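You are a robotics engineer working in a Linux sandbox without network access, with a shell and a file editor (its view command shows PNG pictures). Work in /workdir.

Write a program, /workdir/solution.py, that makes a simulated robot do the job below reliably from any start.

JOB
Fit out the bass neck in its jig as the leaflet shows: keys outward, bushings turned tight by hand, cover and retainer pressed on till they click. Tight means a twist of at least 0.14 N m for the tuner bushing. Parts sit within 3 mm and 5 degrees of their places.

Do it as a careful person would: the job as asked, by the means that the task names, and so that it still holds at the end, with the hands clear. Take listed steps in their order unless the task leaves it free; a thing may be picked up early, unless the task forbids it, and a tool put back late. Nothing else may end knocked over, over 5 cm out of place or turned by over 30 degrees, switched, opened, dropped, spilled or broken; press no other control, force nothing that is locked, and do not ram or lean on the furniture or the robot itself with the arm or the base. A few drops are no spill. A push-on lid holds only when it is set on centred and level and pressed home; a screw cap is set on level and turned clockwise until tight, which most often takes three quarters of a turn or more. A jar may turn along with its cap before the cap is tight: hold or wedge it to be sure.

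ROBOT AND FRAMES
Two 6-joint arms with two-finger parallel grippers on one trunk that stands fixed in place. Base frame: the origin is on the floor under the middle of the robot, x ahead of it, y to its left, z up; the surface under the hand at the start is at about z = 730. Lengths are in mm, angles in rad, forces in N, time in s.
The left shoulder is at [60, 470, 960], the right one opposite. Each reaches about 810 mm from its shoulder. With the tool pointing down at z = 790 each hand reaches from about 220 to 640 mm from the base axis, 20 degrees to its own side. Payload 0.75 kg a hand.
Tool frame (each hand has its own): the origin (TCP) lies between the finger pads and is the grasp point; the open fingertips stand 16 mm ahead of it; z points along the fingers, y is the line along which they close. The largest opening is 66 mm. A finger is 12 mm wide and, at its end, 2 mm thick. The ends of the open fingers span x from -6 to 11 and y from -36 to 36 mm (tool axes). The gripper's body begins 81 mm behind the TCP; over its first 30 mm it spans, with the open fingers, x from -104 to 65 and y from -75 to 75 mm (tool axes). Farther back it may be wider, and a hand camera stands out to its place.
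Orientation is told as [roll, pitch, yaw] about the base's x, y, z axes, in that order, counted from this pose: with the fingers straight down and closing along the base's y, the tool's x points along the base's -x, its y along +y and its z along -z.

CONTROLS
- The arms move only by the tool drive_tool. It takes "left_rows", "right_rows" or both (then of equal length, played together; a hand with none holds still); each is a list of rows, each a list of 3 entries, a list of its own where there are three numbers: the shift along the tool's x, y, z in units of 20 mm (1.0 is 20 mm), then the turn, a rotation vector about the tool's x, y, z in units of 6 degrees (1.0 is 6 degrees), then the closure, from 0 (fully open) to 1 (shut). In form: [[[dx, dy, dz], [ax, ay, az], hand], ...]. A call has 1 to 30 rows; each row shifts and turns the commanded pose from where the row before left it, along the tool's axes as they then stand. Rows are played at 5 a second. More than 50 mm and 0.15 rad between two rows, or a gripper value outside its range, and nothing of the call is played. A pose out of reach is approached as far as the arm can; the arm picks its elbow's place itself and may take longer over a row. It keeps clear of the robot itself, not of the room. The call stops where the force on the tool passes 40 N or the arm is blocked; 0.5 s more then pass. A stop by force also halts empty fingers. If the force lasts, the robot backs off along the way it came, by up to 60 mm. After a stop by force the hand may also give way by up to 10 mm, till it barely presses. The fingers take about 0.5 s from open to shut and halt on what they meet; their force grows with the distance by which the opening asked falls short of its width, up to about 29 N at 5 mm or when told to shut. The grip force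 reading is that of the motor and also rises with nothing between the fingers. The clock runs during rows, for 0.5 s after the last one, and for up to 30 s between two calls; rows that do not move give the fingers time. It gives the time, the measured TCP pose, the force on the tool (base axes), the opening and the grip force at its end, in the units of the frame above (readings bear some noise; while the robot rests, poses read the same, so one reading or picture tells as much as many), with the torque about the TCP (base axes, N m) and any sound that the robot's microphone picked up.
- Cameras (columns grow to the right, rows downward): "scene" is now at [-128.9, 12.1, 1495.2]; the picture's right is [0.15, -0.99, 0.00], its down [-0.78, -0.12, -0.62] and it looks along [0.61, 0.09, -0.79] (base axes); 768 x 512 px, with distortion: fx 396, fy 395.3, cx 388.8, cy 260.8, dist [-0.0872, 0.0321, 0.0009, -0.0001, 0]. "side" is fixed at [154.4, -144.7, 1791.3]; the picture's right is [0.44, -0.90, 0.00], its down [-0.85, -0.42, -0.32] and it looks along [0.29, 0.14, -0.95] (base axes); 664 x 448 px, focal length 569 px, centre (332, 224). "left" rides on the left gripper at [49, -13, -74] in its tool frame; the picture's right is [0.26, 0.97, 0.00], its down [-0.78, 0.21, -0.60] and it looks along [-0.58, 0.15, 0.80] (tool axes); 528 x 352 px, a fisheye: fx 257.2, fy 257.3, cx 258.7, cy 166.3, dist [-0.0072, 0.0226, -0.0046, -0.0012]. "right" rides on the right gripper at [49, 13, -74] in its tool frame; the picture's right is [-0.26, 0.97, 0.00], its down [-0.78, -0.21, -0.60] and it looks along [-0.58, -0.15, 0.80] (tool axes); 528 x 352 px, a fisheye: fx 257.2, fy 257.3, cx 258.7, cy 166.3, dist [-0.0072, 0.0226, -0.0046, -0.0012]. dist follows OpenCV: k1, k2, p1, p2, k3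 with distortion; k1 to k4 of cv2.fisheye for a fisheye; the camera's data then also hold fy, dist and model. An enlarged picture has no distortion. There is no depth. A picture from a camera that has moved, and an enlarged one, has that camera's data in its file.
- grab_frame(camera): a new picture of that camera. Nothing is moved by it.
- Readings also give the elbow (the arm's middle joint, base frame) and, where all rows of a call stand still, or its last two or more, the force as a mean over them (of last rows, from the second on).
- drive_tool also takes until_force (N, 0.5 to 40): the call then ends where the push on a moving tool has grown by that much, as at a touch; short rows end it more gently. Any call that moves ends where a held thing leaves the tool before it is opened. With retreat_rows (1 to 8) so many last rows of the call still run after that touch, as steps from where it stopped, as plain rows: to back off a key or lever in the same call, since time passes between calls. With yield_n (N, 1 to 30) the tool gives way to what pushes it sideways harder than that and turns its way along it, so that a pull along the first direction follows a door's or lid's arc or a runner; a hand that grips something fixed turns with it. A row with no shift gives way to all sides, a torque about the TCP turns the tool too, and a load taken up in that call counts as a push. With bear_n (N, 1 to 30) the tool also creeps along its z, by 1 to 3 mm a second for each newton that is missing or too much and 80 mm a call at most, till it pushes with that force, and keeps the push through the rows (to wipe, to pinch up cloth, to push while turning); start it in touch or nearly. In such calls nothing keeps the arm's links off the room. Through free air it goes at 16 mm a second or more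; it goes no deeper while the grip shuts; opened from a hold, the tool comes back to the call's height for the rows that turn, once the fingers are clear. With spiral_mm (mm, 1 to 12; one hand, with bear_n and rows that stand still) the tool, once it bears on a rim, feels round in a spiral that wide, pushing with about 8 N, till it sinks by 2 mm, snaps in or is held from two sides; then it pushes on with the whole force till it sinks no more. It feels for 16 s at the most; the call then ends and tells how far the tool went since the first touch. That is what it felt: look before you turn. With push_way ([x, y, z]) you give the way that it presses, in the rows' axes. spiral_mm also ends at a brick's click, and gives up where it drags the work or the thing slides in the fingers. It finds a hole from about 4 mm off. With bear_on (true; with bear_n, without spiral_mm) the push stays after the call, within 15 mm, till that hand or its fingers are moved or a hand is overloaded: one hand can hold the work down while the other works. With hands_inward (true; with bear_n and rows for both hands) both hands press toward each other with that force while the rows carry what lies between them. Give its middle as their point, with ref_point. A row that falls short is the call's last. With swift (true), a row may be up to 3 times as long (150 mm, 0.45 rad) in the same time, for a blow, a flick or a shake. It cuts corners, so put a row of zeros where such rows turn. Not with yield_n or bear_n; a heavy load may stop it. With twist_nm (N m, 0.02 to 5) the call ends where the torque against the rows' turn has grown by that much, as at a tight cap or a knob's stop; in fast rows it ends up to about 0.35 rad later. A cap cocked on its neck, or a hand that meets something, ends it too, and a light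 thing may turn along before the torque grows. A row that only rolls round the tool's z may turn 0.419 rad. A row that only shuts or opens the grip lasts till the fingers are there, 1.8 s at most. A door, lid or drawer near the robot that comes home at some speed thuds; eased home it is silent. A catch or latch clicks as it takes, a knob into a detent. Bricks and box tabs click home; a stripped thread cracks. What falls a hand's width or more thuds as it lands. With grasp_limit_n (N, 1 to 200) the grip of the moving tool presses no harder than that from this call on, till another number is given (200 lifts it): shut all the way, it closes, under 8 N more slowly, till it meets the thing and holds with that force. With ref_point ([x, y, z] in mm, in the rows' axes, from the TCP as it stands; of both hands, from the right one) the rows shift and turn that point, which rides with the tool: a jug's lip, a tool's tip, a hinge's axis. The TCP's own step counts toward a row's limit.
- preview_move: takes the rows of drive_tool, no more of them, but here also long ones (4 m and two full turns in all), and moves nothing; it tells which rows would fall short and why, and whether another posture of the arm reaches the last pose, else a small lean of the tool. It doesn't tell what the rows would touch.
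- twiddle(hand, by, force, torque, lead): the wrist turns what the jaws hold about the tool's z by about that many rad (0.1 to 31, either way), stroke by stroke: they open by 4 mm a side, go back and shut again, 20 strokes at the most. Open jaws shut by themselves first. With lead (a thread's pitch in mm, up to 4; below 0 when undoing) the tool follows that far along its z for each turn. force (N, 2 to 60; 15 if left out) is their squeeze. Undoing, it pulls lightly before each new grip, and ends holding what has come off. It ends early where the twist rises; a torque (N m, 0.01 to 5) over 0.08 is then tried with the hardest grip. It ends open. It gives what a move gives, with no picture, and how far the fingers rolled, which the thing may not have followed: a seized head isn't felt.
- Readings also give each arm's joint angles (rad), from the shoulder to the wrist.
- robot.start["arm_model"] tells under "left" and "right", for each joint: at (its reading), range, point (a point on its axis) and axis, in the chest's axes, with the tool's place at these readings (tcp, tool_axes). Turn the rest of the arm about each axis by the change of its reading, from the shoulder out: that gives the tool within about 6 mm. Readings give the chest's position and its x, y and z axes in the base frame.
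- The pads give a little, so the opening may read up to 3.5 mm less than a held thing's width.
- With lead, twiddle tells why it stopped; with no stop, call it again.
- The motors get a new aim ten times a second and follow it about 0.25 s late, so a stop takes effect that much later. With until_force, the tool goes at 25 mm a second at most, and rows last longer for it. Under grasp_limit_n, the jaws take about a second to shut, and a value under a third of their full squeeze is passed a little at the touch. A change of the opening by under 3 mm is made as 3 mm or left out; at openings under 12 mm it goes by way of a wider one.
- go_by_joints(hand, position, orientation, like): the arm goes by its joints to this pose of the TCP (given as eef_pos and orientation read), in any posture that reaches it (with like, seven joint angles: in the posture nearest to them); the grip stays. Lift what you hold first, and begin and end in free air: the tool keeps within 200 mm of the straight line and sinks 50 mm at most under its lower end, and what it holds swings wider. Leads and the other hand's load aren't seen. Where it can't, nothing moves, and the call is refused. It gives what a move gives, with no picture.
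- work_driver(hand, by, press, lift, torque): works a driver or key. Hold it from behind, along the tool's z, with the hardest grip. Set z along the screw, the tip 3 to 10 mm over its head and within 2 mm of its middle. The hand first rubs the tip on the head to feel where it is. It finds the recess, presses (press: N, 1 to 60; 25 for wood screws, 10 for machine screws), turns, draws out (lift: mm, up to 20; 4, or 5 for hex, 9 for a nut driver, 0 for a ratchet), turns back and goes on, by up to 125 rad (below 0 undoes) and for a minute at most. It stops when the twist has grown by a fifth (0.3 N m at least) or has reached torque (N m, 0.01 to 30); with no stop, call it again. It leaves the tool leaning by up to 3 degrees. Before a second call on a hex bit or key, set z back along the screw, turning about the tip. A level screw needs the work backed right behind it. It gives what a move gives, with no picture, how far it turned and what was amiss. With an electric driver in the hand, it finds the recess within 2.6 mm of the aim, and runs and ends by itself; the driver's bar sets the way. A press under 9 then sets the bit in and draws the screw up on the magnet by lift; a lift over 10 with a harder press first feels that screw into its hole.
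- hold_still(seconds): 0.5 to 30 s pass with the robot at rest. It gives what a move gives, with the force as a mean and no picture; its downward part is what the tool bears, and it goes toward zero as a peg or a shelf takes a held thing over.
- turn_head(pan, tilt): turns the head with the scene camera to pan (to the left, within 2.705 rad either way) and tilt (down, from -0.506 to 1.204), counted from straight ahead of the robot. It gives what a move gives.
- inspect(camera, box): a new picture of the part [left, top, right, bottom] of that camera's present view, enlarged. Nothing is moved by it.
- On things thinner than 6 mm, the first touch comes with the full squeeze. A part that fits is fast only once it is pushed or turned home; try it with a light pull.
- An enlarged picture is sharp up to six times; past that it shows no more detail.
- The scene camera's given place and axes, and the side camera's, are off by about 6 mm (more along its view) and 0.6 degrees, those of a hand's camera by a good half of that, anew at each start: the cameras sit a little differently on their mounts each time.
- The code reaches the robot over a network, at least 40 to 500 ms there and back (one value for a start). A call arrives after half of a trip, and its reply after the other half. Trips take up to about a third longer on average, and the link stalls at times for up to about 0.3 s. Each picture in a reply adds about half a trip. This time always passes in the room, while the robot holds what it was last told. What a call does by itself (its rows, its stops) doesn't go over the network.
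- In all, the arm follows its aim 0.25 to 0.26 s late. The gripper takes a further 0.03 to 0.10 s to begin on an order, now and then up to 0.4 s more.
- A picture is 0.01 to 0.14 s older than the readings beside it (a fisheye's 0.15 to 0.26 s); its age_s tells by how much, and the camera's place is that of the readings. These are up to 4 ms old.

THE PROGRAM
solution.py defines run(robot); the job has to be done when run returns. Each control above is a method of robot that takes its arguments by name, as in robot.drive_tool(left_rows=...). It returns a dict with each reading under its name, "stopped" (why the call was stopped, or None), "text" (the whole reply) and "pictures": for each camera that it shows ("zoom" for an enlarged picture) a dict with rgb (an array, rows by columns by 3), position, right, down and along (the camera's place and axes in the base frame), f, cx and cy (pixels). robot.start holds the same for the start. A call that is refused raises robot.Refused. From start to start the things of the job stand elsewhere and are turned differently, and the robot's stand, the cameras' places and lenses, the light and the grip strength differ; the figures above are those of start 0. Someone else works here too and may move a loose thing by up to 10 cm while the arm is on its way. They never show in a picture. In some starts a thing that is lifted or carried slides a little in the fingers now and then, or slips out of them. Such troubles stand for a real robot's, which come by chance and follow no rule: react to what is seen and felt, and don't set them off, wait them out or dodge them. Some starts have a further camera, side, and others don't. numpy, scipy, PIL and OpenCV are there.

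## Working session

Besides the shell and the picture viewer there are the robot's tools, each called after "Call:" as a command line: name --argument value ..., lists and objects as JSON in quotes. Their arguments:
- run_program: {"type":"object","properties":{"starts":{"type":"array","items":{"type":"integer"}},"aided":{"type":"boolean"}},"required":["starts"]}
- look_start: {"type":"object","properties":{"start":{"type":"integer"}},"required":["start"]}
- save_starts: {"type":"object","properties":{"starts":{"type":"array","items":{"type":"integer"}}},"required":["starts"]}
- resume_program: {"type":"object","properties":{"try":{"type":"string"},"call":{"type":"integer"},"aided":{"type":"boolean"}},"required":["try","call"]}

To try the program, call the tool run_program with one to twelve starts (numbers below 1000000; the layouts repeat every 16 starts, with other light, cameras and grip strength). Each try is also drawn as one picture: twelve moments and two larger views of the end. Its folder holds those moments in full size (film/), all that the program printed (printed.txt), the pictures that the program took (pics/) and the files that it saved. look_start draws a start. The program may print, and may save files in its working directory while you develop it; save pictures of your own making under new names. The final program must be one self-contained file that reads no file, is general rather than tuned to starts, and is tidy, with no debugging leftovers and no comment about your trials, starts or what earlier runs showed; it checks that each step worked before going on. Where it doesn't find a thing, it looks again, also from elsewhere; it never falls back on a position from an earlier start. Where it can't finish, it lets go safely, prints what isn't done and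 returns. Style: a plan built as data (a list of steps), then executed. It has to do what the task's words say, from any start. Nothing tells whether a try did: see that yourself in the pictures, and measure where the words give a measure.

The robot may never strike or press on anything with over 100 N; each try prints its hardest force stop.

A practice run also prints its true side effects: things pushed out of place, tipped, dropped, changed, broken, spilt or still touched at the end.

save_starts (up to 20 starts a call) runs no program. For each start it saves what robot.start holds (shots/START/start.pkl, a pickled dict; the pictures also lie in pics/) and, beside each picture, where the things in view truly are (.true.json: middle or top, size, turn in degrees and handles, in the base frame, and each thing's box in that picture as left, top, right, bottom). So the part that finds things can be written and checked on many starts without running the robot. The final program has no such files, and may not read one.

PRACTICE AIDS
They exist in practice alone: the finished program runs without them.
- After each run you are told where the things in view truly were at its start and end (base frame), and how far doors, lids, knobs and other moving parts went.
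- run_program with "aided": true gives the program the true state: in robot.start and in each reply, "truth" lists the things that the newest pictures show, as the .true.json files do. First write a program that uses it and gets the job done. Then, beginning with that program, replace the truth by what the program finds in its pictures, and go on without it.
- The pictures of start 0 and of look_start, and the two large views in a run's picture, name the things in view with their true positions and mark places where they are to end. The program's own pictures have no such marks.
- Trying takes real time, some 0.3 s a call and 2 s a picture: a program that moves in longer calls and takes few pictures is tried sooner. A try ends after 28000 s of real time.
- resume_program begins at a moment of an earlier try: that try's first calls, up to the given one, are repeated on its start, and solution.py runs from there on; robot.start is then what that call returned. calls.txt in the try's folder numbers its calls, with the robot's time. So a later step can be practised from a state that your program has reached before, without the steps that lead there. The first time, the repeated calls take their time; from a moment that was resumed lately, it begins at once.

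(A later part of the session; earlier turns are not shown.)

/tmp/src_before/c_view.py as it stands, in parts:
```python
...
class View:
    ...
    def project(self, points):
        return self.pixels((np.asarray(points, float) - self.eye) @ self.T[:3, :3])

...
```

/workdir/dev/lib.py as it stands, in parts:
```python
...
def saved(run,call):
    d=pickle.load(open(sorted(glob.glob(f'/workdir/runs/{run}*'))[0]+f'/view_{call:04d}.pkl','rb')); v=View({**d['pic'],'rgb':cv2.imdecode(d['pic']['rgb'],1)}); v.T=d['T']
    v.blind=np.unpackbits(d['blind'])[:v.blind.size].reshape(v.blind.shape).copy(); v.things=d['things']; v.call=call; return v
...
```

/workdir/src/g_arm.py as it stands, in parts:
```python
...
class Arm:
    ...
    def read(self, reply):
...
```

Call:
run_program --starts '[7,8,11,0]' --aided true

```text
start 7: the program ran to its end; ended at 338 s after 161 calls; force stops 1, the hardest at 40 N; side effects: string retainer is still touched; picture: runs/050_start7/film.png
truly, at the start (base frame, mm): bass neck middle [394.0, 46.0, 753.0], turned -90.0 degrees; bass tuner middle [634.0, 376.0, 766.0], turned 178.0 degrees; tuner washer middle [466.0, 275.0, 749.0], turned -90.0 degrees; bass tuner middle [640.0, 278.0, 766.0], turned -90.0 degrees; tuner washer middle [466.0, 219.0, 749.0], turned -90.0 degrees; bass tuner middle [640.0, 216.0, 766.0], turned -90.0 degrees; tuner washer middle [466.0, 163.0, 749.0], turned -90.0 degrees; bass tuner middle [740.0, 193.0, 766.0], turned -58.0 degrees; tuner washer middle [466.0, 107.0, 749.0], turned -90.0 degrees; bass tuner middle [640.0, 92.0, 766.0], turned -90.0 degrees; tuner washer middle [466.0, 51.0, 749.0], turned -90.0 degrees; bone nut middle [595.0, -348.0, 744.0], turned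 -35.0 degrees; tuner bushing middle [438.0, -354.0, 748.0], turned -122.0 degrees; tuner bushing middle [472.0, -453.0, 738.0], turned 162.0 degrees; tuner bushing middle [552.0, -366.0, 748.0], turned -104.0 degrees; tuner bushing middle [579.0, -496.0, 738.0], turned -15.0 degrees
truly, at the end (base frame, mm): bass neck middle [394.0, 46.0, 753.0], turned -90.0 degrees; bass tuner middle [634.0, 376.0, 766.0], turned 178.0 degrees; tuner washer middle [466.0, 275.0, 749.0], turned -90.0 degrees; bass tuner middle [640.0, 278.0, 766.0], turned -90.0 degrees; tuner washer middle [466.0, 219.0, 749.0], turned -90.0 degrees; bass tuner middle [640.0, 216.0, 766.0], turned -90.0 degrees; tuner washer middle [466.0, 163.0, 749.0], turned -90.0 degrees; bass tuner middle [740.0, 193.0, 766.0], turned -58.0 degrees; tuner washer middle [466.0, 107.0, 749.0], turned -90.0 degrees; bass tuner middle [640.0, 92.0, 766.0], turned -90.0 degrees; tuner washer middle [466.0, 51.0, 749.0], turned -90.0 degrees; bone nut middle [506.0, -324.0, 744.0], turned -91.0 degrees; tuner bushing middle [438.0, -354.0, 748.0], turned -122.0 degrees; tuner bushing middle [472.0, -453.0, 738.0], turned 162.0 degrees; tuner bushing middle [494.0, -360.0, 748.0], turned -88.0 degrees; tuner bushing middle [554.0, -423.0, 748.0], turned 91.0 degrees
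== final grip bushing call 83
== final grip nut call 101
Could not cover: the fingers did not close on the cover.
!!   at call 117
Could not cover: the fingers did not close on the cover.
!!   at call 130
Could not cover: stopped in row 1 (right hand): the force on the tool passed its limit at 40 N (the readings are from after the stop); the commanded pose is now the measured one.
!!   at call 144
== final grip retainer call 159
!! recent call last):
  File "solution.py", line 2520, in run
    if attempt(f,Step(kind,lambda f:one(kind))): break
       ~~~~~~~^^^^^^^^^^^^^^^^^^^^^^^^^^^^^^^^^
  File "solution.py", line 2337, in attempt
    step.action(fitter)
    ~~~~~~~~~~~^^^^^^^^
  File "solution.py", line 2520, in <lambda>
    if attempt(f,Step(kind,lambda f:one(kind))): break
                                    ~~~^^^^^^
  File "solution.py", line 2512, in one
    T=min(spots,key=lambda T:length(T[:3,3]-part.T[:3,3])); T=pose(job.goal[:3,:3],T[:3,3]); f.set_down(job.arm,T)
ValueError: min() iterable argument is empty

== done 161 337.9

start 8: the program ran to its end; ended at 365 s after 167 calls; force stops 0; side effects: string retainer is still touched; picture: runs/050_start8/film.png
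truly, at the start (base frame, mm): bass neck middle [344.0, 195.0, 753.0], turned -90.0 degrees; bass tuner middle [642.0, 551.0, 764.0], turned -123.0 degrees; tuner washer middle [416.0, 425.0, 749.0], turned -90.0 degrees; bass tuner middle [590.0, 428.0, 766.0], turned -90.0 degrees; tuner washer middle [416.0, 369.0, 749.0], turned -90.0 degrees; bass tuner middle [647.0, 375.0, 766.0], turned 88.0 degrees; tuner washer middle [416.0, 313.0, 749.0], turned -90.0 degrees; bass tuner middle [590.0, 304.0, 766.0], turned -90.0 degrees; tuner washer middle [416.0, 257.0, 749.0], turned -90.0 degrees; bass tuner middle [677.0, 234.0, 766.0], turned -79.0 degrees; tuner washer middle [416.0, 201.0, 749.0], turned -90.0 degrees; bone nut middle [354.0, -303.0, 734.0], turned 92.0 degrees; tuner bushing middle [404.0, -165.0, 748.0], turned -136.0 degrees; tuner bushing middle [418.0, -329.0, 738.0], turned 15.0 degrees; tuner bushing middle [478.0, -189.0, 748.0], turned 52.0 degrees; tuner bushing middle [514.0, -265.0, 748.0], turned 176.0 degrees
truly, at the end (base frame, mm): 
Could not bushing: the fingers did not close on the bushing.
!!   at call 79
Could not bushing: the fingers did not close on the bushing.
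!!   at call 90
Could not bushing: the fingers did not close on the bushing.
!!   at call 102
== final grip nut call 133
!! recent call last):
  File "solution.py", line 2520, in run
    if attempt(f,Step(kind,lambda f:one(kind))): break
       ~~~~~~~^^^^^^^^^^^^^^^^^^^^^^^^^^^^^^^^^
  File "solution.py", line 2337, in attempt
    step.action(fitter)
    ~~~~~~~~~~~^^^^^^^^
  File "solution.py", line 2520, in <lambda>
    if attempt(f,Step(kind,lambda f:one(kind))): break
                                    ~~~^^^^^^
  File "solution.py", line 2512, in one
    T=min(spots,key=lambda T:length(T[:3,3]-part.T[:3,3])); T=pose(job.goal[:3,:3],T[:3,3]); f.set_down(job.arm,T)
ValueError: min() iterable argument is empty

== final grip cover call 143
!! recent call last):
  File "solution.py", line 2520, in run
    if attempt(f,Step(kind,lambda f:one(kind))): break
       ~~~~~~~^^^^^^^^^^^^^^^^^^^^^^^^^^^^^^^^^
  File "solution.py", line 2337, in attempt
    step.action(fitter)
    ~~~~~~~~~~~^^^^^^^^
  File "solution.py", line 2520, in <lambda>
    if attempt(f,Step(kind,lambda f:one(kind))): break
                                    ~~~^^^^^^
  File "solution.py", line 2512, in one
    T=min(spots,key=lambda T:length(T[:3,3]-part.T[:3,3])); T=pose(job.goal[:3,:3],T[:3,3]); f.set_down(job.arm,T)
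ValueError: min() iterable argument is empty

Could not retainer: a retainer is not where it was seen.
!!   at call 147
== final grip retainer call 165
!! recent call last):
  File "solution.py", line 2520, in run
    if attempt(f,Step(kind,lambda f:one(kind))): break
       ~~~~~~~^^^^^^^^^^^^^^^^^^^^^^^^^^^^^^^^^
  File "solution.py", line 2337, in attempt
    step.action(fitter)
    ~~~~~~~~~~~^^^^^^^^
  File "solution.py", line 2520, in <lambda>
    if attempt(f,Step(kind,lambda f:one(kind))): break
                                    ~~~^^^^^^
  File "solution.py", line 2512, in one
    T=min(spots,key=lambda T:length(T[:3,3]-part.T[:3,3])); T=pose(job.goal[:3,:3],T[:3,3]); f.set_down(job.arm,T)
ValueError: min() iterable argument is empty

== done 167 364.9

start 11: the program ran to its end; ended at 1205 s after 463 calls; force stops 0; side effects: none; picture: runs/050_start11/film.png
truly, at the start (base frame, mm): bass neck middle [294.0, 145.0, 753.0], turned -90.0 degrees; bass tuner middle [557.0, 470.0, 766.0], turned -3.0 degrees; tuner washer middle [366.0, 375.0, 749.0], turned -90.0 degrees; bass tuner middle [540.0, 378.0, 766.0], turned -90.0 degrees; tuner washer middle [366.0, 319.0, 749.0], turned -90.0 degrees; bass tuner middle [635.0, 376.0, 766.0], turned -38.0 degrees; tuner washer middle [366.0, 263.0, 749.0], turned -90.0 degrees; bass tuner middle [540.0, 254.0, 766.0], turned -90.0 degrees; tuner washer middle [366.0, 207.0, 749.0], turned -90.0 degrees; bass tuner middle [628.0, 269.0, 766.0], turned -66.0 degrees; tuner washer middle [366.0, 151.0, 749.0], turned -90.0 degrees; bone nut middle [236.0, -287.0, 744.0], turned -123.0 degrees; tuner bushing middle [335.0, -232.0, 748.0], turned 17.0 degrees; tuner bushing middle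 [403.0, -303.0, 748.0], turned -90.0 degrees; tuner bushing middle [447.0, -247.0, 748.0], turned -90.0 degrees; tuner bushing middle [500.0, -297.0, 748.0], turned -36.0 degrees
truly, at the end (base frame, mm): bass neck middle [294.0, 145.0, 753.0], turned -90.0 degrees; bass tuner middle [557.0, 470.0, 766.0], turned -3.0 degrees; tuner washer middle [366.0, 375.0, 749.0], turned -90.0 degrees; bass tuner middle [540.0, 378.0, 766.0], turned -90.0 degrees; tuner washer middle [366.0, 319.0, 749.0], turned -90.0 degrees; bass tuner middle [635.0, 376.0, 766.0], turned -38.0 degrees; tuner washer middle [366.0, 263.0, 749.0], turned -90.0 degrees; bass tuner middle [540.0, 254.0, 766.0], turned -90.0 degrees; tuner washer middle [366.0, 207.0, 749.0], turned -90.0 degrees; bass tuner middle [628.0, 269.0, 766.0], turned -66.0 degrees; tuner washer middle [366.0, 151.0, 749.0], turned -90.0 degrees; bone nut middle [405.0, -225.0, 744.0], turned 90.0 degrees; tuner bushing middle [335.0, -232.0, 748.0], turned 17.0 degrees; tuner bushing middle [403.0, -303.0, 748.0], turned -90.0 degrees; tuner bushing middle [447.0, -247.0, 748.0], turned -90.0 degrees; tuner bushing middle [500.0, -297.0, 748.0], turned -36.0 degrees
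== final grip nut call 85
== final grip cover call 104
Could not retainer: no retainer is found.
!!   at call 239
Could not retainer: no retainer is found.
!!   at call 351
Could not retainer: no retainer is found.
!!   at call 459
== done 463 1205.3

start 0: the program ran to its end; ended at 511 s after 223 calls; force stops 0; side effects: string retainer is still touched; picture: runs/050_start0/film.png
truly, at the start (base frame, mm): bass neck middle [394.0, 95.0, 753.0], turned -90.0 degrees; bass tuner middle [655.0, 357.0, 766.0], turned 12.0 degrees; tuner washer middle [466.0, 325.0, 749.0], turned -90.0 degrees; bass tuner middle [715.0, 378.0, 766.0], turned 179.0 degrees; tuner washer middle [466.0, 269.0, 749.0], turned -90.0 degrees; bass tuner middle [640.0, 266.0, 766.0], turned -90.0 degrees; tuner washer middle [466.0, 213.0, 749.0], turned -90.0 degrees; bass tuner middle [640.0, 204.0, 766.0], turned -90.0 degrees; tuner washer middle [466.0, 157.0, 749.0], turned -90.0 degrees; bass tuner middle [734.0, 161.0, 766.0], turned -28.0 degrees; tuner washer middle [466.0, 101.0, 749.0], turned -90.0 degrees; bone nut middle [413.0, -348.0, 744.0], turned -146.0 degrees; tuner bushing middle [484.0, -267.0, 748.0], turned 60.0 degrees; tuner bushing middle [523.0, -368.0, 748.0], turned -17.0 degrees; tuner bushing middle [578.0, -268.0, 748.0], turned 41.0 degrees; tuner bushing middle [605.0, -406.0, 738.0], turned -160.0 degrees
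truly, at the end (base frame, mm): bass neck middle [395.0, 95.0, 753.0], turned -90.0 degrees; bass tuner middle [655.0, 357.0, 766.0], turned 12.0 degrees; tuner washer middle [467.0, 325.0, 749.0], turned -90.0 degrees; bass tuner middle [715.0, 378.0, 766.0], turned 179.0 degrees; tuner washer middle [467.0, 269.0, 749.0], turned -90.0 degrees; bass tuner middle [640.0, 266.0, 766.0], turned -90.0 degrees; tuner washer middle [467.0, 213.0, 749.0], turned -90.0 degrees; bass tuner middle [640.0, 204.0, 766.0], turned -90.0 degrees; tuner washer middle [467.0, 157.0, 749.0], turned -90.0 degrees; bass tuner middle [734.0, 161.0, 766.0], turned -28.0 degrees; tuner washer middle [467.0, 101.0, 749.0], turned -90.0 degrees; bone nut middle [505.0, -275.0, 744.0], turned 90.0 degrees; tuner bushing middle [414.0, -276.0, 748.0], turned 85.0 degrees; tuner bushing middle [523.0, -368.0, 748.0], turned -17.0 degrees; tuner bushing middle [578.0, -268.0, 748.0], turned 41.0 degrees; tuner bushing middle [605.0, -406.0, 738.0], turned -160.0 degrees
== final grip nut call 115
Could not cover: the fingers do not get round the cover.
!!   at call 153
Could not cover: the fingers do not get round the cover.
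!!   at call 183
Could not cover: the fingers did not close on the cover.
!!   at call 203
== final grip retainer call 221
!! recent call last):
  File "solution.py", line 2520, in run
    if attempt(f,Step(kind,lambda f:one(kind))): break
       ~~~~~~~^^^^^^^^^^^^^^^^^^^^^^^^^^^^^^^^^
  File "solution.py", line 2337, in attempt
    step.action(fitter)
    ~~~~~~~~~~~^^^^^^^^
  File "solution.py", line 2520, in <lambda>
    if attempt(f,Step(kind,lambda f:one(kind))): break
                                    ~~~^^^^^^
  File "solution.py", line 2512, in one
    T=min(spots,key=lambda T:length(T[:3,3]-part.T[:3,3])); T=pose(job.goal[:3,:3],T[:3,3]); f.set_down(job.arm,T)
ValueError: min() iterable argument is empty

== done 223 510.4
```

```bash
cd /workdir && dev/lg 050_start7 62 146 | cut -c1-165; dev/ov 050_start7 104 144 4 400
```

```text
[62] look r kit:0.92/1521
[62] t=113.1 survey cpu 46 neck [0.01 -0.15 0.00 | 0.0 0.0 -0.0]
tuner 177*@(345,147,-0) 176*@(245,233,0) 172*@(245,47,0) 170*@(245,171,-0) 138*@(241,331,-1)
washer 124*@(72,6,8) 119*@(72,118,8) 108*@(72,230,8) 106*@(72,62,8) 101*@(72,174,8)
bushing 159*@(44,-399,-0) 146*@(158,-411,-0) 101*@(76,-497,-8) 89*@(240,-392,-0) 50*@(183,-538,0)
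nut 88*@(200,-393,-0)
cover 50*@(16,-495,0)
retainer 78*@(43,-449,-0)
#### bushing call 62 t 113.1
[64] look r kit:0.89/1014
[64] examine bushing [44. -399. -0.] -> [('bushing', ([43.2, -398.9, 0.2]), 'up', ([-0.01, 0. , 1.]), -2)] ['bushing:0.80/509'] calls 2 cpu 0.5
[64] t=117.0 plan bushing right final=True from [43. -399. 0.] to [123. -290. 34.] tilt 5 5 st [381, 496] w=18.9 d=2.0 cpu 0.1
#### bushing call 64 t 117.0
[66] look r kit:0.90/344
[66] examine bushing [158. -411. -0.] -> [('bushing', ([157.7, -411.3, 0.3]), 'up', ([0.01, -0.01, 1.]), 15)] ['bushing:0.68/524'] calls 2 cpu 0.7
[66] t=120.0 plan bushing right final=True from [158. -411. 0.] to [123. -290. 34.] tilt 11 10 st [468, 479] w=18.9 d=2.0 cpu 0.1
#### bushing call 66 t 120.0
[68] look r kit:0.79/364
[68] examine bushing [76. -497. -8.] -> [('bushing', ([77.4, -498.2, -9.8]), 'up', ([-0., 0., 1.]), 43)] ['bushing:0.74/519'] calls 2 cpu 1.2
[68] t=123.0 plan bushing right final=True from [77. -498. -10.] to [123. -290. 34.] tilt 5 5 st [397, 496] w=18.9 d=2.0 cpu 0.1
#### bushing call 68 t 123.0
[70] look r kit:0.95/299
[70] examine bushing [240. -392. -0.] -> [('bushing', ([239.9, -392.1, 0.6]), 'up', ([0.02, -0.01, 1.]), 30)] ['bushing:0.74/509'] calls 2 cpu 0.6
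[70] t=126.9 plan bushing right final=True from [240. -392. 1.] to [123. -290. 34.] tilt 21 20 st [518, 450] w=18.9 d=2.0 cpu 0.1
#### bushing call 70 t 126.9
[72] look r kit:0.97/120
[74] look r kit:0.87/739
[74] examine bushing [183. -538. 0.] -> [('bushing', ([178.9, -547.1, -3.8]), 'up', ([0. , 0.94, 0.33]), 134)] ['bushing:0.59/328'] calls 4 cpu 8.0
[74] t=134.1 plan bushing right final=True from [179. -547. -4.] to [123. -290. 34.] tilt -31 55 st [520, 459] w=18.9 d=2.0 cpu 0.1
[76] look r bushing:0.52/460
[78] settle 2x [-0.41 -0.73 0.89]
[79] look r bushing:0.53/492
[81] grip 0 -> 18.1 33.3
[82] move [0.98 0.67 0.1] F [0.8 0. -1.1]
[83] look r bushing:0.65/534 d[-0.59 0.45 0.61 | -1.9 2.7 -3.4]
== final grip bushing call 83
[85] look r kit:0.71/894 neck:0.47/897! bushing:0.59/497
[86] move [-0.45 0.55 1.6] F [-6.3 0.8 1.1]
[87] grip 27 -> 27.0 0.0
[88] move [0.94 -0.68 1.47] F [0.6 -0.5 -0.7]
[89] look r kit:0.73/1478 neck:0.29/698! bushing:0.68/606 d[0.33 0.75 0.02 | -0.0 -0.0 -0.4]
#### nut call 89 t 170.7
[91] look r kit:0.94/449
[91] examine nut [200. -393. -0.] -> [('nut', ([200.9, -393.2, 0.1]), 'up', ([0. , -0.03, 1.]), 55)] ['nut:0.74/485'] calls 2 cpu 0.8
[91] t=177.5 plan nut right final=True from [201. -393. 0.] to [146. -123. 49.] tilt 25 25 st [481, 558] w=5 d=1.5 cpu 0.0
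[93] look r kit:0.91/451 nut:0.85/701
[96] settle 3x [0.1 0.54 -0.02]
[97] look r kit:0.90/293 nut:0.83/700
[99] grip 0 -> 3.8 32.8
[100] move [-0.42 0.28 -0.39] F [1.4 0.4 -1.7]
[101] look r kit:0.91/370 nut:0.62/398
== final grip nut call 101
[103] look r kit:0.86/391 nut:0.62/406
[104] move [1.05 0.14 1.15] F [0.3 0. -0.1]
[105] grip 13 -> 12.7 0.1
[106] move [-0.31 -0.53 0.23] F [-0.5 -0.7 -1.]
[107] look r kit:0.92/586 nut:0.85/692
#### cover call 107 t 204.5
[109] look r kit:0.80/270
[111] look r kit:0.83/1106 neck:0.81/705
[111] examine cover [16. -495. 0.] -> [('cover', ([23.9, -494.8, -5.]), 'up', ([-0.05, -0.64, 0.77]), 172)] ['cover:0.66/332 d[0.44 -0.10 -1.62 | -3.2 -1.4 -1.3]'] c
[111] t=214.3 plan cover right final=True from [24. -495. -5.] to [146. -162. 36.] tilt -10 30 st [336, 540] w=18.3 d=2.2 cpu 0.2
[113] look r kit:0.79/280 cover:0.54/359 d[-0.84 -0.16 0.50 | 1.7 1.6 1.7]
[114] settle 1x [-0.87 -0.25 0.45]
[115] look r kit:0.91/224 cover:0.55/407
[117] grip 0 -> 4.6 32.9
Could not cover: the fingers did not close on the cover.
!! at call 117
[118] grip 17 -> 16.3 0.0
[121] look r kit:0.87/250
[123] look r kit:0.81/966 neck:0.81/602
[123] examine cover [23. -498. -10.] -> [('cover', ([26.3, -494.9, -3.6]), 'up', ([-0.04, -0.69, 0.72]), -170)] ['cover:0.68/252 d[0.26 0.03 0.45 | 1.7 -1.8 -2.5]'] 
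#### cover call 123 t 247.2
[123] t=247.2 plan cover right final=True from [26. -495. -4.] to [146. -162. 36.] tilt -14 30 st [360, 540] w=18.3 d=2.2 cpu 0.1
[125] look r kit:0.91/198 cover:0.61/372 d[-0.59 -0.18 0.11 | -0.8 1.4 1.6]
[127] settle 2x [-0.08 -0.54 0.48]
[128] look r kit:0.83/238 cover:0.60/418
[130] grip 0 -> 0.0 25.8
Could not cover: the fingers did not close on the cover.
!! at call 130
[131] grip 12 -> 12.0 0.3
[134] look r kit:0.86/248
[136] look r kit:0.80/880 neck:0.83/564
[136] examine cover [26. -498. -10.] -> [('cover', ([24.6, -494.7, -3.3]), 'up', ([-0.1 , -0.7 , 0.71]), -178)] ['cover:0.63/328 d[1.04 -0.02 0.48 | 1.1 -3.6 -5.3]']
#### cover call 136 t 282.7
[136] t=282.7 plan cover right final=True from [25. -495. -3.] to [146. -162. 36.] tilt -16 30 st [335, 540] w=18.3 d=2.2 cpu 0.1
[138] look r kit:0.79/253 cover:0.62/377 d[-0.87 0.01 -0.16 | -0.9 3.0 3.8]
[141] settle 3x [0.43 -0.83 0.99]
[142] look r kit:0.91/213 cover:0.58/415 d[-0.30 -0.05 -0.16 | -0.6 1.1 0.8]
Could not cover: stopped in row 1 (right hand): the force on the tool passed its limit at 40 N (the readings are from after the stop); the commanded pose is now the 
!! at call 144
[145] grip 17 -> 16.9 0.1
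#### retainer call 146 t 308.3
[107, 109, 111, 113, 115, 121, 123, 125, 128, 134, 136, 138, 142]
```

```bash
cd /workdir && python - <<'E'
exec(open('/workdir/dev/lib.py').read())
ims=[]
for run,cs in (('050_start7',(109,111,113,115,121,123,128,142)),):
  for c in cs:
    v=saved(run,c); cov=[t for t in v.things if t[0]=='cover']
    u=v.project(np.array([24,-497,-2.]))
    x0,y0=np.clip(u-100,0,328).astype(int)
    raw=(255*(v.rgb[y0:y0+200,x0:x0+200,::-1]/255)**.6).astype(np.uint8)
    ims.append(cv2.resize(raw,None,fx=2,fy=2,interpolation=cv2.INTER_CUBIC))
    o=cv2.imread(f'/workdir/runs/{run}/ov_{c:04d}.jpg')[y0:y0+200,x0:x0+200]; ims.append(cv2.resize(o,None,fx=2,fy=2))
cv2.imwrite('/tmp/a.png',np.vstack([np.hstack(ims[k:k+4]) for k in range(0,16,4)]))
E
```

```text
(no output)
```

View /tmp/a.png

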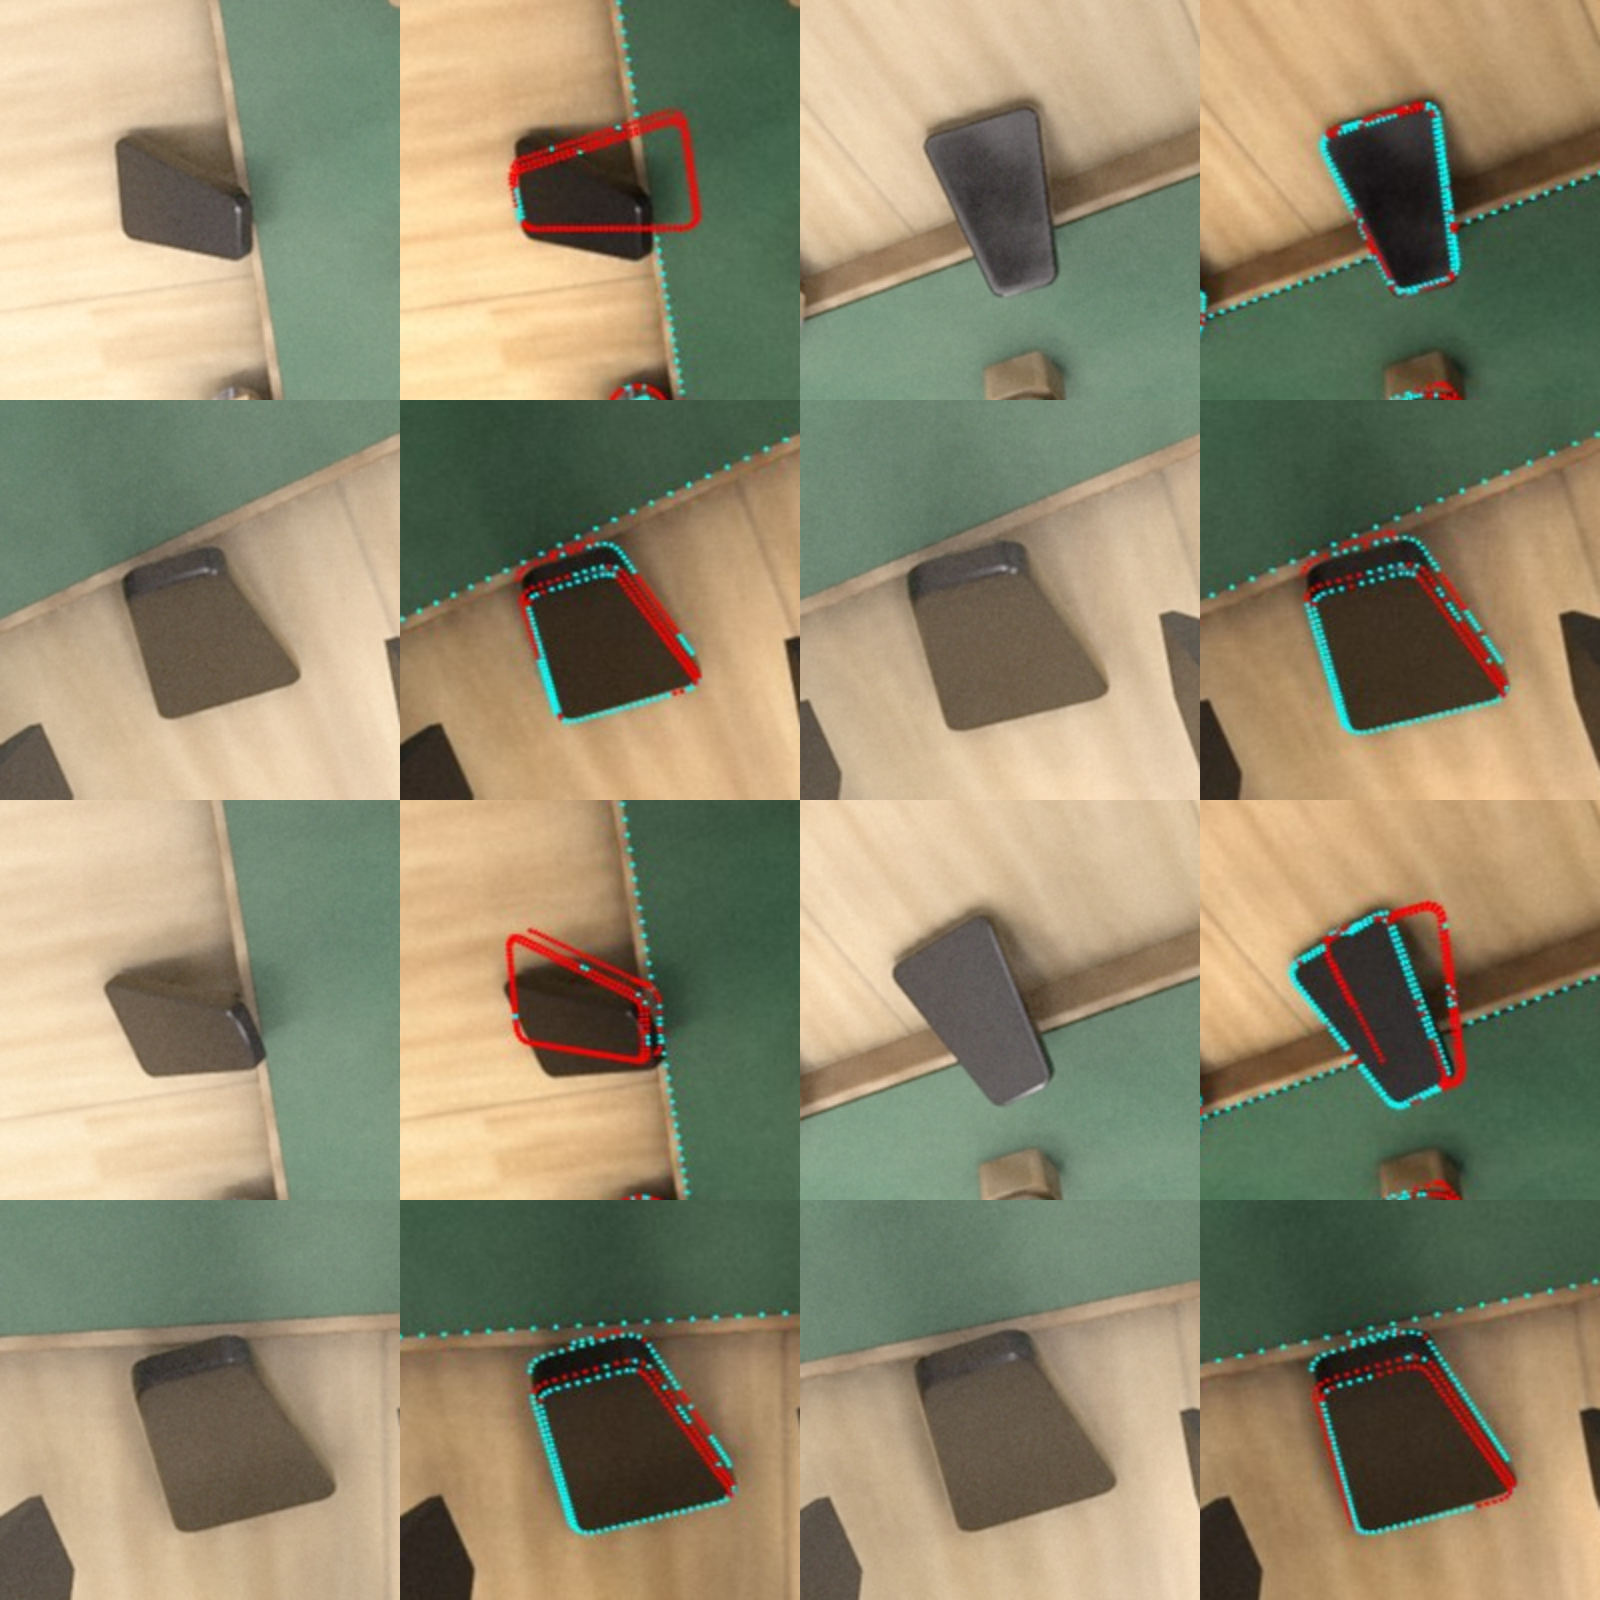

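```bash
cd /workdir && dev/lg 050_start0 62 205 'look|settle' | cut -c1-185; echo; dev/lg 050_start8 62 167 'settle' | cut -c1-185
```

```text
[62] t=144.2 survey cpu 50 neck [-0.11 -0.09 0.00 | 0.0 0.0 -0.0]
tuner 236*@(339,65,-0) 214*@(245,171,0) 203*@(245,109,-0) 199*@(260,262,0) 189*@(320,283,0)
washer 160*@(72,6,8) 152*@(72,62,8) 137*@(72,230,8) 128*@(72,118,8) 125*@(72,174,8)
bushing 196*@(128,-463,-0) 190*@(89,-362,-0) 187*@(183,-363,-0) 143*@(210,-501,-10) 138*@(239,-339,-0)
nut 220*@(18,-444,-0) 22@(105,80,-0)
cover 50*@(-9,-499,0)
retainer 45*@(56,-482,0)
#### bushing call 62 t 144.2
[64] examine bushing [128. -463. -0.] -> [('bushing', ([128.5, -462.7, 0.3]), 'up', ([0.01, 0. , 1.]), 44)] ['bushing:0.77/528'] calls 2 cpu 0.7
[64] t=148.7 plan bushing right final=True from [128. -463. 0.] to [123. -290. 34.] tilt 10 10 st [441, 499] w=18.9 d=2.0 cpu 0.0
#### bushing call 64 t 148.7
[68] examine bushing [89. -362. -0.] -> [] ['neck:0.83/795'] calls 4 cpu 24.8
[96] t=189.9 survey cpu 30 neck [-0.11 -0.09 0.00 | 0.0 0.0 -0.0]
tuner 234*@(339,66,-0) 215*@(245,171,0) 208*@(245,109,0) 202*@(260,262,0) 185*@(320,283,0)
washer 160*@(72,6,8) 151*@(72,62,8) 132*@(72,230,8) 127*@(72,118,8) 126*@(72,174,8)
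bushing 223*@(19,-371,-0) 185*@(183,-363,-0) 139*@(239,-339,-0) 136*@(210,-501,-10)
nut 221*@(18,-444,-0) 22@(105,81,-0)
cover 50*@(-9,-499,0)
retainer 48*@(56,-482,0)
[98] examine bushing [19. -371. -0.] -> [('bushing', ([19. , -371.3, -0.1]), 'up', ([-0.01, -0. , 1.]), 25)] ['bushing:0.82/501'] calls 2 cpu 0.5
[98] t=237.9 plan bushing right final=True from [19. -371. -0.] to [123. -290. 34.] tilt 4 5 st [386, 516] w=18.9 d=2.0 cpu 0.0
#### bushing call 98 t 237.9
[100] examine bushing [183. -363. -0.] -> [('bushing', ([183.4, -363.1, 0.3]), 'up', ([0.01, -0. , 1.]), 41)] ['bushing:0.73/516'] calls 2 cpu 0.6
[100] t=241.6 plan bushing right final=True from [183. -363. 0.] to [123. -290. 34.] tilt 16 15 st [502, 481] w=18.9 d=2.0 cpu 0.1
#### bushing call 100 t 241.6
[102] examine bushing [239. -339. -0.] -> [('bushing', ([239.6, -339. , 0.3]), 'up', ([0.01, 0.01, 1.]), 1)] ['bushing:0.76/500'] calls 2 cpu 0.8
[102] t=245.4 plan bushing right final=True from [240. -339. 0.] to [123. -290. 34.] tilt 26 25 st [530, 458] w=18.9 d=2.0 cpu 0.1
#### bushing call 102 t 245.4
[104] examine bushing [210. -501. -10.] -> [('bushing', ([210.2, -501. , -9.7]), 'up', ([0. , -0.01, 1.]), 20)] ['bushing:0.67/523'] calls 2 cpu 0.8
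[104] t=249.6 plan bushing right final=True from [210. -501. -10.] to [123. -290. 34.] tilt 15 15 st [495, 481] w=18.9 d=2.0 cpu 0.1
#### nut call 104 t 249.6
[106] examine nut [18. -444. -0.] -> [('nut', ([18.9, -443. , 0.]), 'up', ([-0.01, -0.03, 1.]), 124)] ['nut:0.76/504'] calls 2 cpu 0.9
[106] t=253.9 plan nut right final=True from [19. -443. 0.] to [146. -123. 49.] tilt -35 -35 st [412, 563] w=5 d=1.5 cpu 0.0
[113] grip 0 -> 3.8 28.9
[114] move [2.85 0.07 2.4] F [4.9 0.7 -2.]
== final grip nut call 115
[119] move [0.65 -0.55 1.07] F [-0.4 -1.7 3.2]
[120] grip 13 -> 12.7 0.1
[121] move [2.02 0.54 0.92] F [2.2 1.6 -1.3]
#### cover call 122 t 292.4
[124] examine cover [-9. -499. 0.] -> [('cover', ([0.3, -498.3, -8.1]), 'up', ([0.65, -0.01, 0.76]), 55)] ['cover:0.81/354'] calls 2 cpu 1.1
[124] t=300.3 plan cover right final=False from [0. -498. -8.] to [66. -140. 0.] tilt -40 0 st [256, 575] w=30.8 d=2.2 cpu 0.6
[131] move [3.39 -0.77 2.35] F [2.2 -0.7 -0.9]
[137] move [4.47 -1.51 3.05] F [2.9 -1.4 -0.2]
[143] move [3.91 -1.75 3.61] F [2.7 -0.9 -0.7]
[147] move [2.93 -0.48 2.75] F [2.2 -1. -1.6]
[153] move [3.89 -1.14 2.96] F [2.9 -0.9 -0.3]
Could not cover: the fingers do not get round the cover.
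!! at call 153
[154] grip 40 -> 40.7 0.0
#### cover call 155 t 364.4
[155] t=364.4 plan cover right final=False from [0. -498. -8.] to [66. -140. 0.] tilt -41 0 st [258, 575] w=30.8 d=2.2 cpu 0.8
[163] move [2.99 -1.54 2.93] F [2.8 -1.3 -1.3]
[168] move [2.98 -1.22 1.94] F [2.1 0.2 -1.5]
[172] move [3.6 -0.92 2.96] F [4. -1.3 -1.7]
[177] move [2.93 -0.69 2.84] F [2.9 -0.9 -0.9]
[183] move [3.01 -0.84 3.42] F [3. -0.6 -0.9]
Could not cover: the fingers do not get round the cover.
!! at call 183
[184] grip 40 -> 40.7 0.1
#### cover call 185 t 421.9
[185] t=421.9 plan cover right final=False from [0. -498. -8.] to [66. -140. 0.] tilt -41 0 st [259, 574] w=30.8 d=2.2 cpu 0.5
[193] move [2.07 -1.21 2.64] F [2.8 -0.1 -2.5]
[198] move [3.27 -1.34 4.4] F [3.7 -0.8 -1.2]
[203] grip 0 -> 0.0 23.0
Could not cover: the fingers did not close on the cover.
!! at call 203
[204] grip 12 -> 12.0 0.0

[62] look r kit:0.96/1805
[62] t=119.9 survey cpu 46 neck [0.02 -0.07 0.00 | 0.0 0.0 -0.0]
tuner 239*@(302,179,0) 235*@(333,39,-0) 232*@(245,109,0) 227*@(245,233,0)
washer 173*@(72,6,8) 150*@(72,62,8) 145*@(72,174,8) 142*@(72,118,8) 141*@(72,230,8)
bushing 230*@(59,-360,-0) 208*@(197,-380,-0) 205*@(169,-460,-0) 183*@(134,-384,-0) 50*@(68,-521,0) 50@(304,389,0) 32@(328,337,0)
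nut 165*@(10,-499,-10) 46@(302,363,-14)t39 22@(105,84,-0)
cover 119*@(-31,-466,-0) 14@(-20,-445,-0)
retainer 102*@(64,-450,0)
#### bushing call 62 t 119.9
[64] look r kit:0.97/1265 neck:0.83/161
[64] examine bushing [59. -360. -0.] -> [('bushing', ([59.5, -360.6, 0.]), 'up', ([-0.01, -0.01, 1.]), 43)] ['bushing:0.84/548'] calls 2 cpu 0.7
[64] t=124.0 plan bushing right final=True from [59. -361. 0.] to [123. -290. 34.] tilt 10 10 st [429, 523] w=18.9 d=2.0 cpu 0.1
#### bushing call 64 t 124.0
[66] look r kit:0.94/367
[66] examine bushing [197. -380. -0.] -> [('bushing', ([197.7, -380.4, 0.3]), 'up', ([0.01, -0.01, 1.]), 35)] ['bushing:0.77/550'] calls 2 cpu 0.6
[66] t=127.4 plan bushing right final=True from [198. -380. 0.] to [123. -290. 34.] tilt 20 20 st [490, 486] w=18.9 d=2.0 cpu 0.1
#### bushing call 66 t 127.4
[68] look r kit:0.92/417
[68] examine bushing [169. -460. -0.] -> [('bushing', ([169.7, -459.6, 0.2]), 'up', ([0.01, 0.01, 1.]), -4)] ['bushing:0.77/555'] calls 2 cpu 0.5
[68] t=130.5 plan bushing right final=True from [170. -460. 0.] to [123. -290. 34.] tilt 15 15 st [452, 505] w=18.9 d=2.0 cpu 0.1
#### bushing call 68 t 130.5
[70] look r kit:0.95/1122
[70] examine bushing [134. -384. -0.] -> [('bushing', ([133.5, -384.2, 0.4]), 'up', ([0.01, -0. , 1.]), 51)] ['bushing:0.78/556'] calls 2 cpu 0.6
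[70] t=133.4 plan bushing right final=True from [133. -384. 0.] to [123. -290. 34.] tilt 16 15 st [454, 505] w=18.9 d=2.0 cpu 0.1
#### bushing call 70 t 133.4
[72] look r kit:0.96/242
[72] examine bushing [68. -521. 0.] -> [('bushing', ([73.9, -524.1, 7.6]), 'up', ([-0. , 0.01, -1.]), 5)] ['bushing:0.66/323'] calls 2 cpu 0.7
[72] t=136.9 plan bushing right final=False from [74. -524. 8.] to [66. -149. 9.] tilt 55 -35 st [410, 527] w=11.8 d=3.0 cpu 1.1
[74] look r kit:0.80/537 neck:0.49/959! bushing:0.69/605
[77] look r kit:0.71/409 neck:0.40/971! bushing:0.69/589
[79] grip 0 -> 8.0 33.1
Could not bushing: the fingers did not close on the bushing.
!! at call 79
[80] grip 20 -> 20.2 0.2
[83] look r kit:0.95/228
[83] examine bushing [74. -524. -10.] -> [('bushing', ([78.2, -537.4, 7.4]), 'up', ([0., 0., -1.]), 96)] ['bushing:0.68/282'] calls 2 cpu 0.7
#### bushing call 83 t 164.2
[83] t=164.2 plan bushing right final=False from [78. -537. 7.] to [66. -149. 9.] tilt 55 -35 st [416, 527] w=11.8 d=3.0 cpu 0.8
[85] look r kit:0.72/555 neck:0.46/952! bushing:0.70/610
[88] look r kit:0.70/437 neck:0.41/961! bushing:0.66/588
[90] grip 0 -> 0.0 26.1
Could not bushing: the fingers did not close on the bushing.
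!! at call 90
[91] grip 12 -> 12.2 0.0
[94] look r kit:0.98/124
[96] look r kit:0.83/733 neck:0.89/283
[96] examine bushing [78. -538. -10.] -> [('bushing', ([73.4, -518.8, 7.6]), 'up', ([0. , -0.01, -1.]), -30)] ['bushing:0.68/229'] calls 4 cpu 5.8
#### bushing call 96 t 196.3
[96] t=196.3 plan bushing right final=False from [73. -519. 8.] to [66. -149. 9.] tilt 55 -35 st [521, 528] w=11.8 d=3.0 cpu 1.2
[98] look r kit:0.77/285 neck:0.70/202 bushing:0.66/593
[100] look r kit:0.79/215 bushing:0.65/581
[102] grip 0 -> 0.0 25.6
Could not bushing: the fingers did not close on the bushing.
!! at call 102
[103] grip 12 -> 12.2 0.0
[106] look r kit:0.95/240
[106] examine bushing [73. -518. -10.] -> [('bushing', ([61.1, -509.7, 7.7]), 'up', ([0., 0., -1.]), 164)] ['bushing:0.86/356'] calls 2 cpu 0.8
#### nut call 106 t 225.0
[108] look r kit:0.93/439
[110] look r kit:0.91/695 neck:0.88/290
[110] examine nut [10. -499. -10.] -> [('nut', ([8.4, -498.8, -4.6]), 'up', ([-0.05, 0.07, 1.]), 5)] ['nut:0.47/492 d[1.13 -0.18 0.02 | -0.6 1.0 2.3]'] calls 4 cpu 7.7
[110] t=232.5 plan nut right final=True from [8. -499. -5.] to [146. -123. 49.] tilt 46 50 st [431, 574] w=45.3 d=2 cpu 0.4
[113] look r kit:0.94/161 nut:0.64/686 d[1.62 4.27 -2.50 | -3.1 -1.8 -2.7]
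[117] look r kit:0.94/350 nut:0.69/565 d[-0.20 -1.36 -1.18 | 1.4 -0.4 -0.2]
[119] move [0.59 0.94 -0.22] F [2.2 3.7 -2.8]
[120] look r kit:0.94/345 nut:0.68/569
[123] move [1.52 1.62 0.91] F [2.2 3.6 -1.4]
[124] look r kit:0.94/326 nut:0.67/581
[127] move [0.19 0.64 -0.51] F [4.3 3.4 -0.9]
[128] look r kit:0.95/327 nut:0.67/577
[131] grip 0 -> 43.8 33.0
[132] move [0.93 1.7 0.06] F [1.6 2.3 -1.2]
[133] look r kit:0.92/316 nut:0.65/641 d[0.22 -1.06 -0.38 | -0.1 -0.9 -1.0]
== final grip nut call 133
!! recent call last):
File "solution.py", line 2520, in run
if attempt(f,Step(kind,lambda f:one(kind))): break
~~~~~~~^^^^^^^^^^^^^^^^^^^^^^^^^^^^^^^^^
File "solution.py", line 2337, in attempt
step.action(fitter)
~~~~~~~~~~~^^^^^^^^
File "solution.py", line 2520, in <lambda>
if attempt(f,Step(kind,lambda f:one(kind))): break
~~~^^^^^^
File "solution.py", line 2512, in one
T=min(spots,key=lambda T:length(T[:3,3]-part.T[:3,3])); T=pose(job.goal[:3,:3],T[:3,3]); f.set_down(job.arm,T)
ValueError: min() iterable argument is empty

#### cover call 133 t 281.6
[135] look r kit:0.98/619
[135] examine cover [-31. -466. -0.] -> [('cover', ([-30.2, -464.6, -0.1]), 'up', ([0.01, -0.01, 1.]), 91)] ['cover:0.76/404'] calls 2 cpu 1.5
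[135] t=288.3 plan cover right final=True from [-30. -465. -0.] to [146. -162. 36.] tilt -39 -40 st [440, 563] w=18.3 d=2.2 cpu 0.8
[137] look r kit:0.98/204 cover:0.85/361
[139] look r kit:0.98/208 cover:0.83/355
[141] grip 0 -> 16.0 32.7
[142] move [0.47 0.36 0.48] F [1.3 -0.1 -1.4]
[143] look r kit:0.98/134 cover:0.73/451 d[-2.70 0.07 5.93 | 0.8 -26.8 -0.6]
== final grip cover call 143
!! recent call last):
File "solution.py", line 2520, in run
if attempt(f,Step(kind,lambda f:one(kind))): break
~~~~~~~^^^^^^^^^^^^^^^^^^^^^^^^^^^^^^^^^
File "solution.py", line 2337, in attempt
step.action(fitter)
~~~~~~~~~~~^^^^^^^^
File "solution.py", line 2520, in <lambda>
if attempt(f,Step(kind,lambda f:one(kind))): break
~~~^^^^^^
File "solution.py", line 2512, in one
T=min(spots,key=lambda T:length(T[:3,3]-part.T[:3,3])); T=pose(job.goal[:3,:3],T[:3,3]); f.set_down(job.arm,T)
ValueError: min() iterable argument is empty

#### retainer call 143 t 305.0
[145] look r kit:0.92/641
[145] examine retainer [64. -450. 0.] -> [('retainer', ([64.5, -450.1, -0.1]), 'up', ([-0., -0., 1.]), -5)] ['retainer:0.76/280'] calls 2 cpu 0.6
[145] t=309.3 plan retainer right final=True from [64. -450. -0.] to [133. -200. 34.] tilt -25 -25 st [468, 544] w=16 d=3.0 cpu 0.3
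[147] look r kit:0.94/328 retainer:0.92/89!
Could not retainer: a retainer is not where it was seen.
!! at call 147
[149] move [0.11 -0.25 -1.03] F [2.5 1. -0.8]
[150] grip 40 -> 40.0 0.1
[153] look r kit:0.98/606
[155] look r kit:0.97/462 neck:0.92/478
[155] examine cover [-36. -465. 0.] -> [('cover', ([-31.3, -461. , 1.2]), 'up', ([0.06, -0.04, 1.]), 99)] ['cover:0.76/269'] calls 4 cpu 4.7
#### retainer call 155 t 335.6
[155] t=335.6 plan retainer right final=True from [64. -450. -0.] to [133. -200. 34.] tilt 25 25 st [382, 539] w=16 d=3.0 cpu 0.0
[157] look r kit:0.96/438 retainer:0.79/460
[161] look r kit:0.95/441 retainer:0.74/265
[163] grip 0 -> 14.4 32.5
[164] move [1.21 1.02 1.57] F [3.2 2.6 -0.3]
[165] look r kit:0.96/376 retainer:0.75/325 d[0.40 -0.14 0.12 | -0.3 -1.1 -0.7]
== final grip retainer call 165
!! recent call last):
File "solution.py", line 2520, in run
if attempt(f,Step(kind,lambda f:one(kind))): break
~~~~~~~^^^^^^^^^^^^^^^^^^^^^^^^^^^^^^^^^
File "solution.py", line 2337, in attempt
step.action(fitter)
~~~~~~~~~~~^^^^^^^^
File "solution.py", line 2520, in <lambda>
if attempt(f,Step(kind,lambda f:one(kind))): break
~~~^^^^^^
File "solution.py", line 2512, in one
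T=min(spots,key=lambda T:length(T[:3,3]-part.T[:3,3])); T=pose(job.goal[:3,:3],T[:3,3]); f.set_down(job.arm,T)
ValueError: min() iterable argument is empty

== done 167 364.9
```

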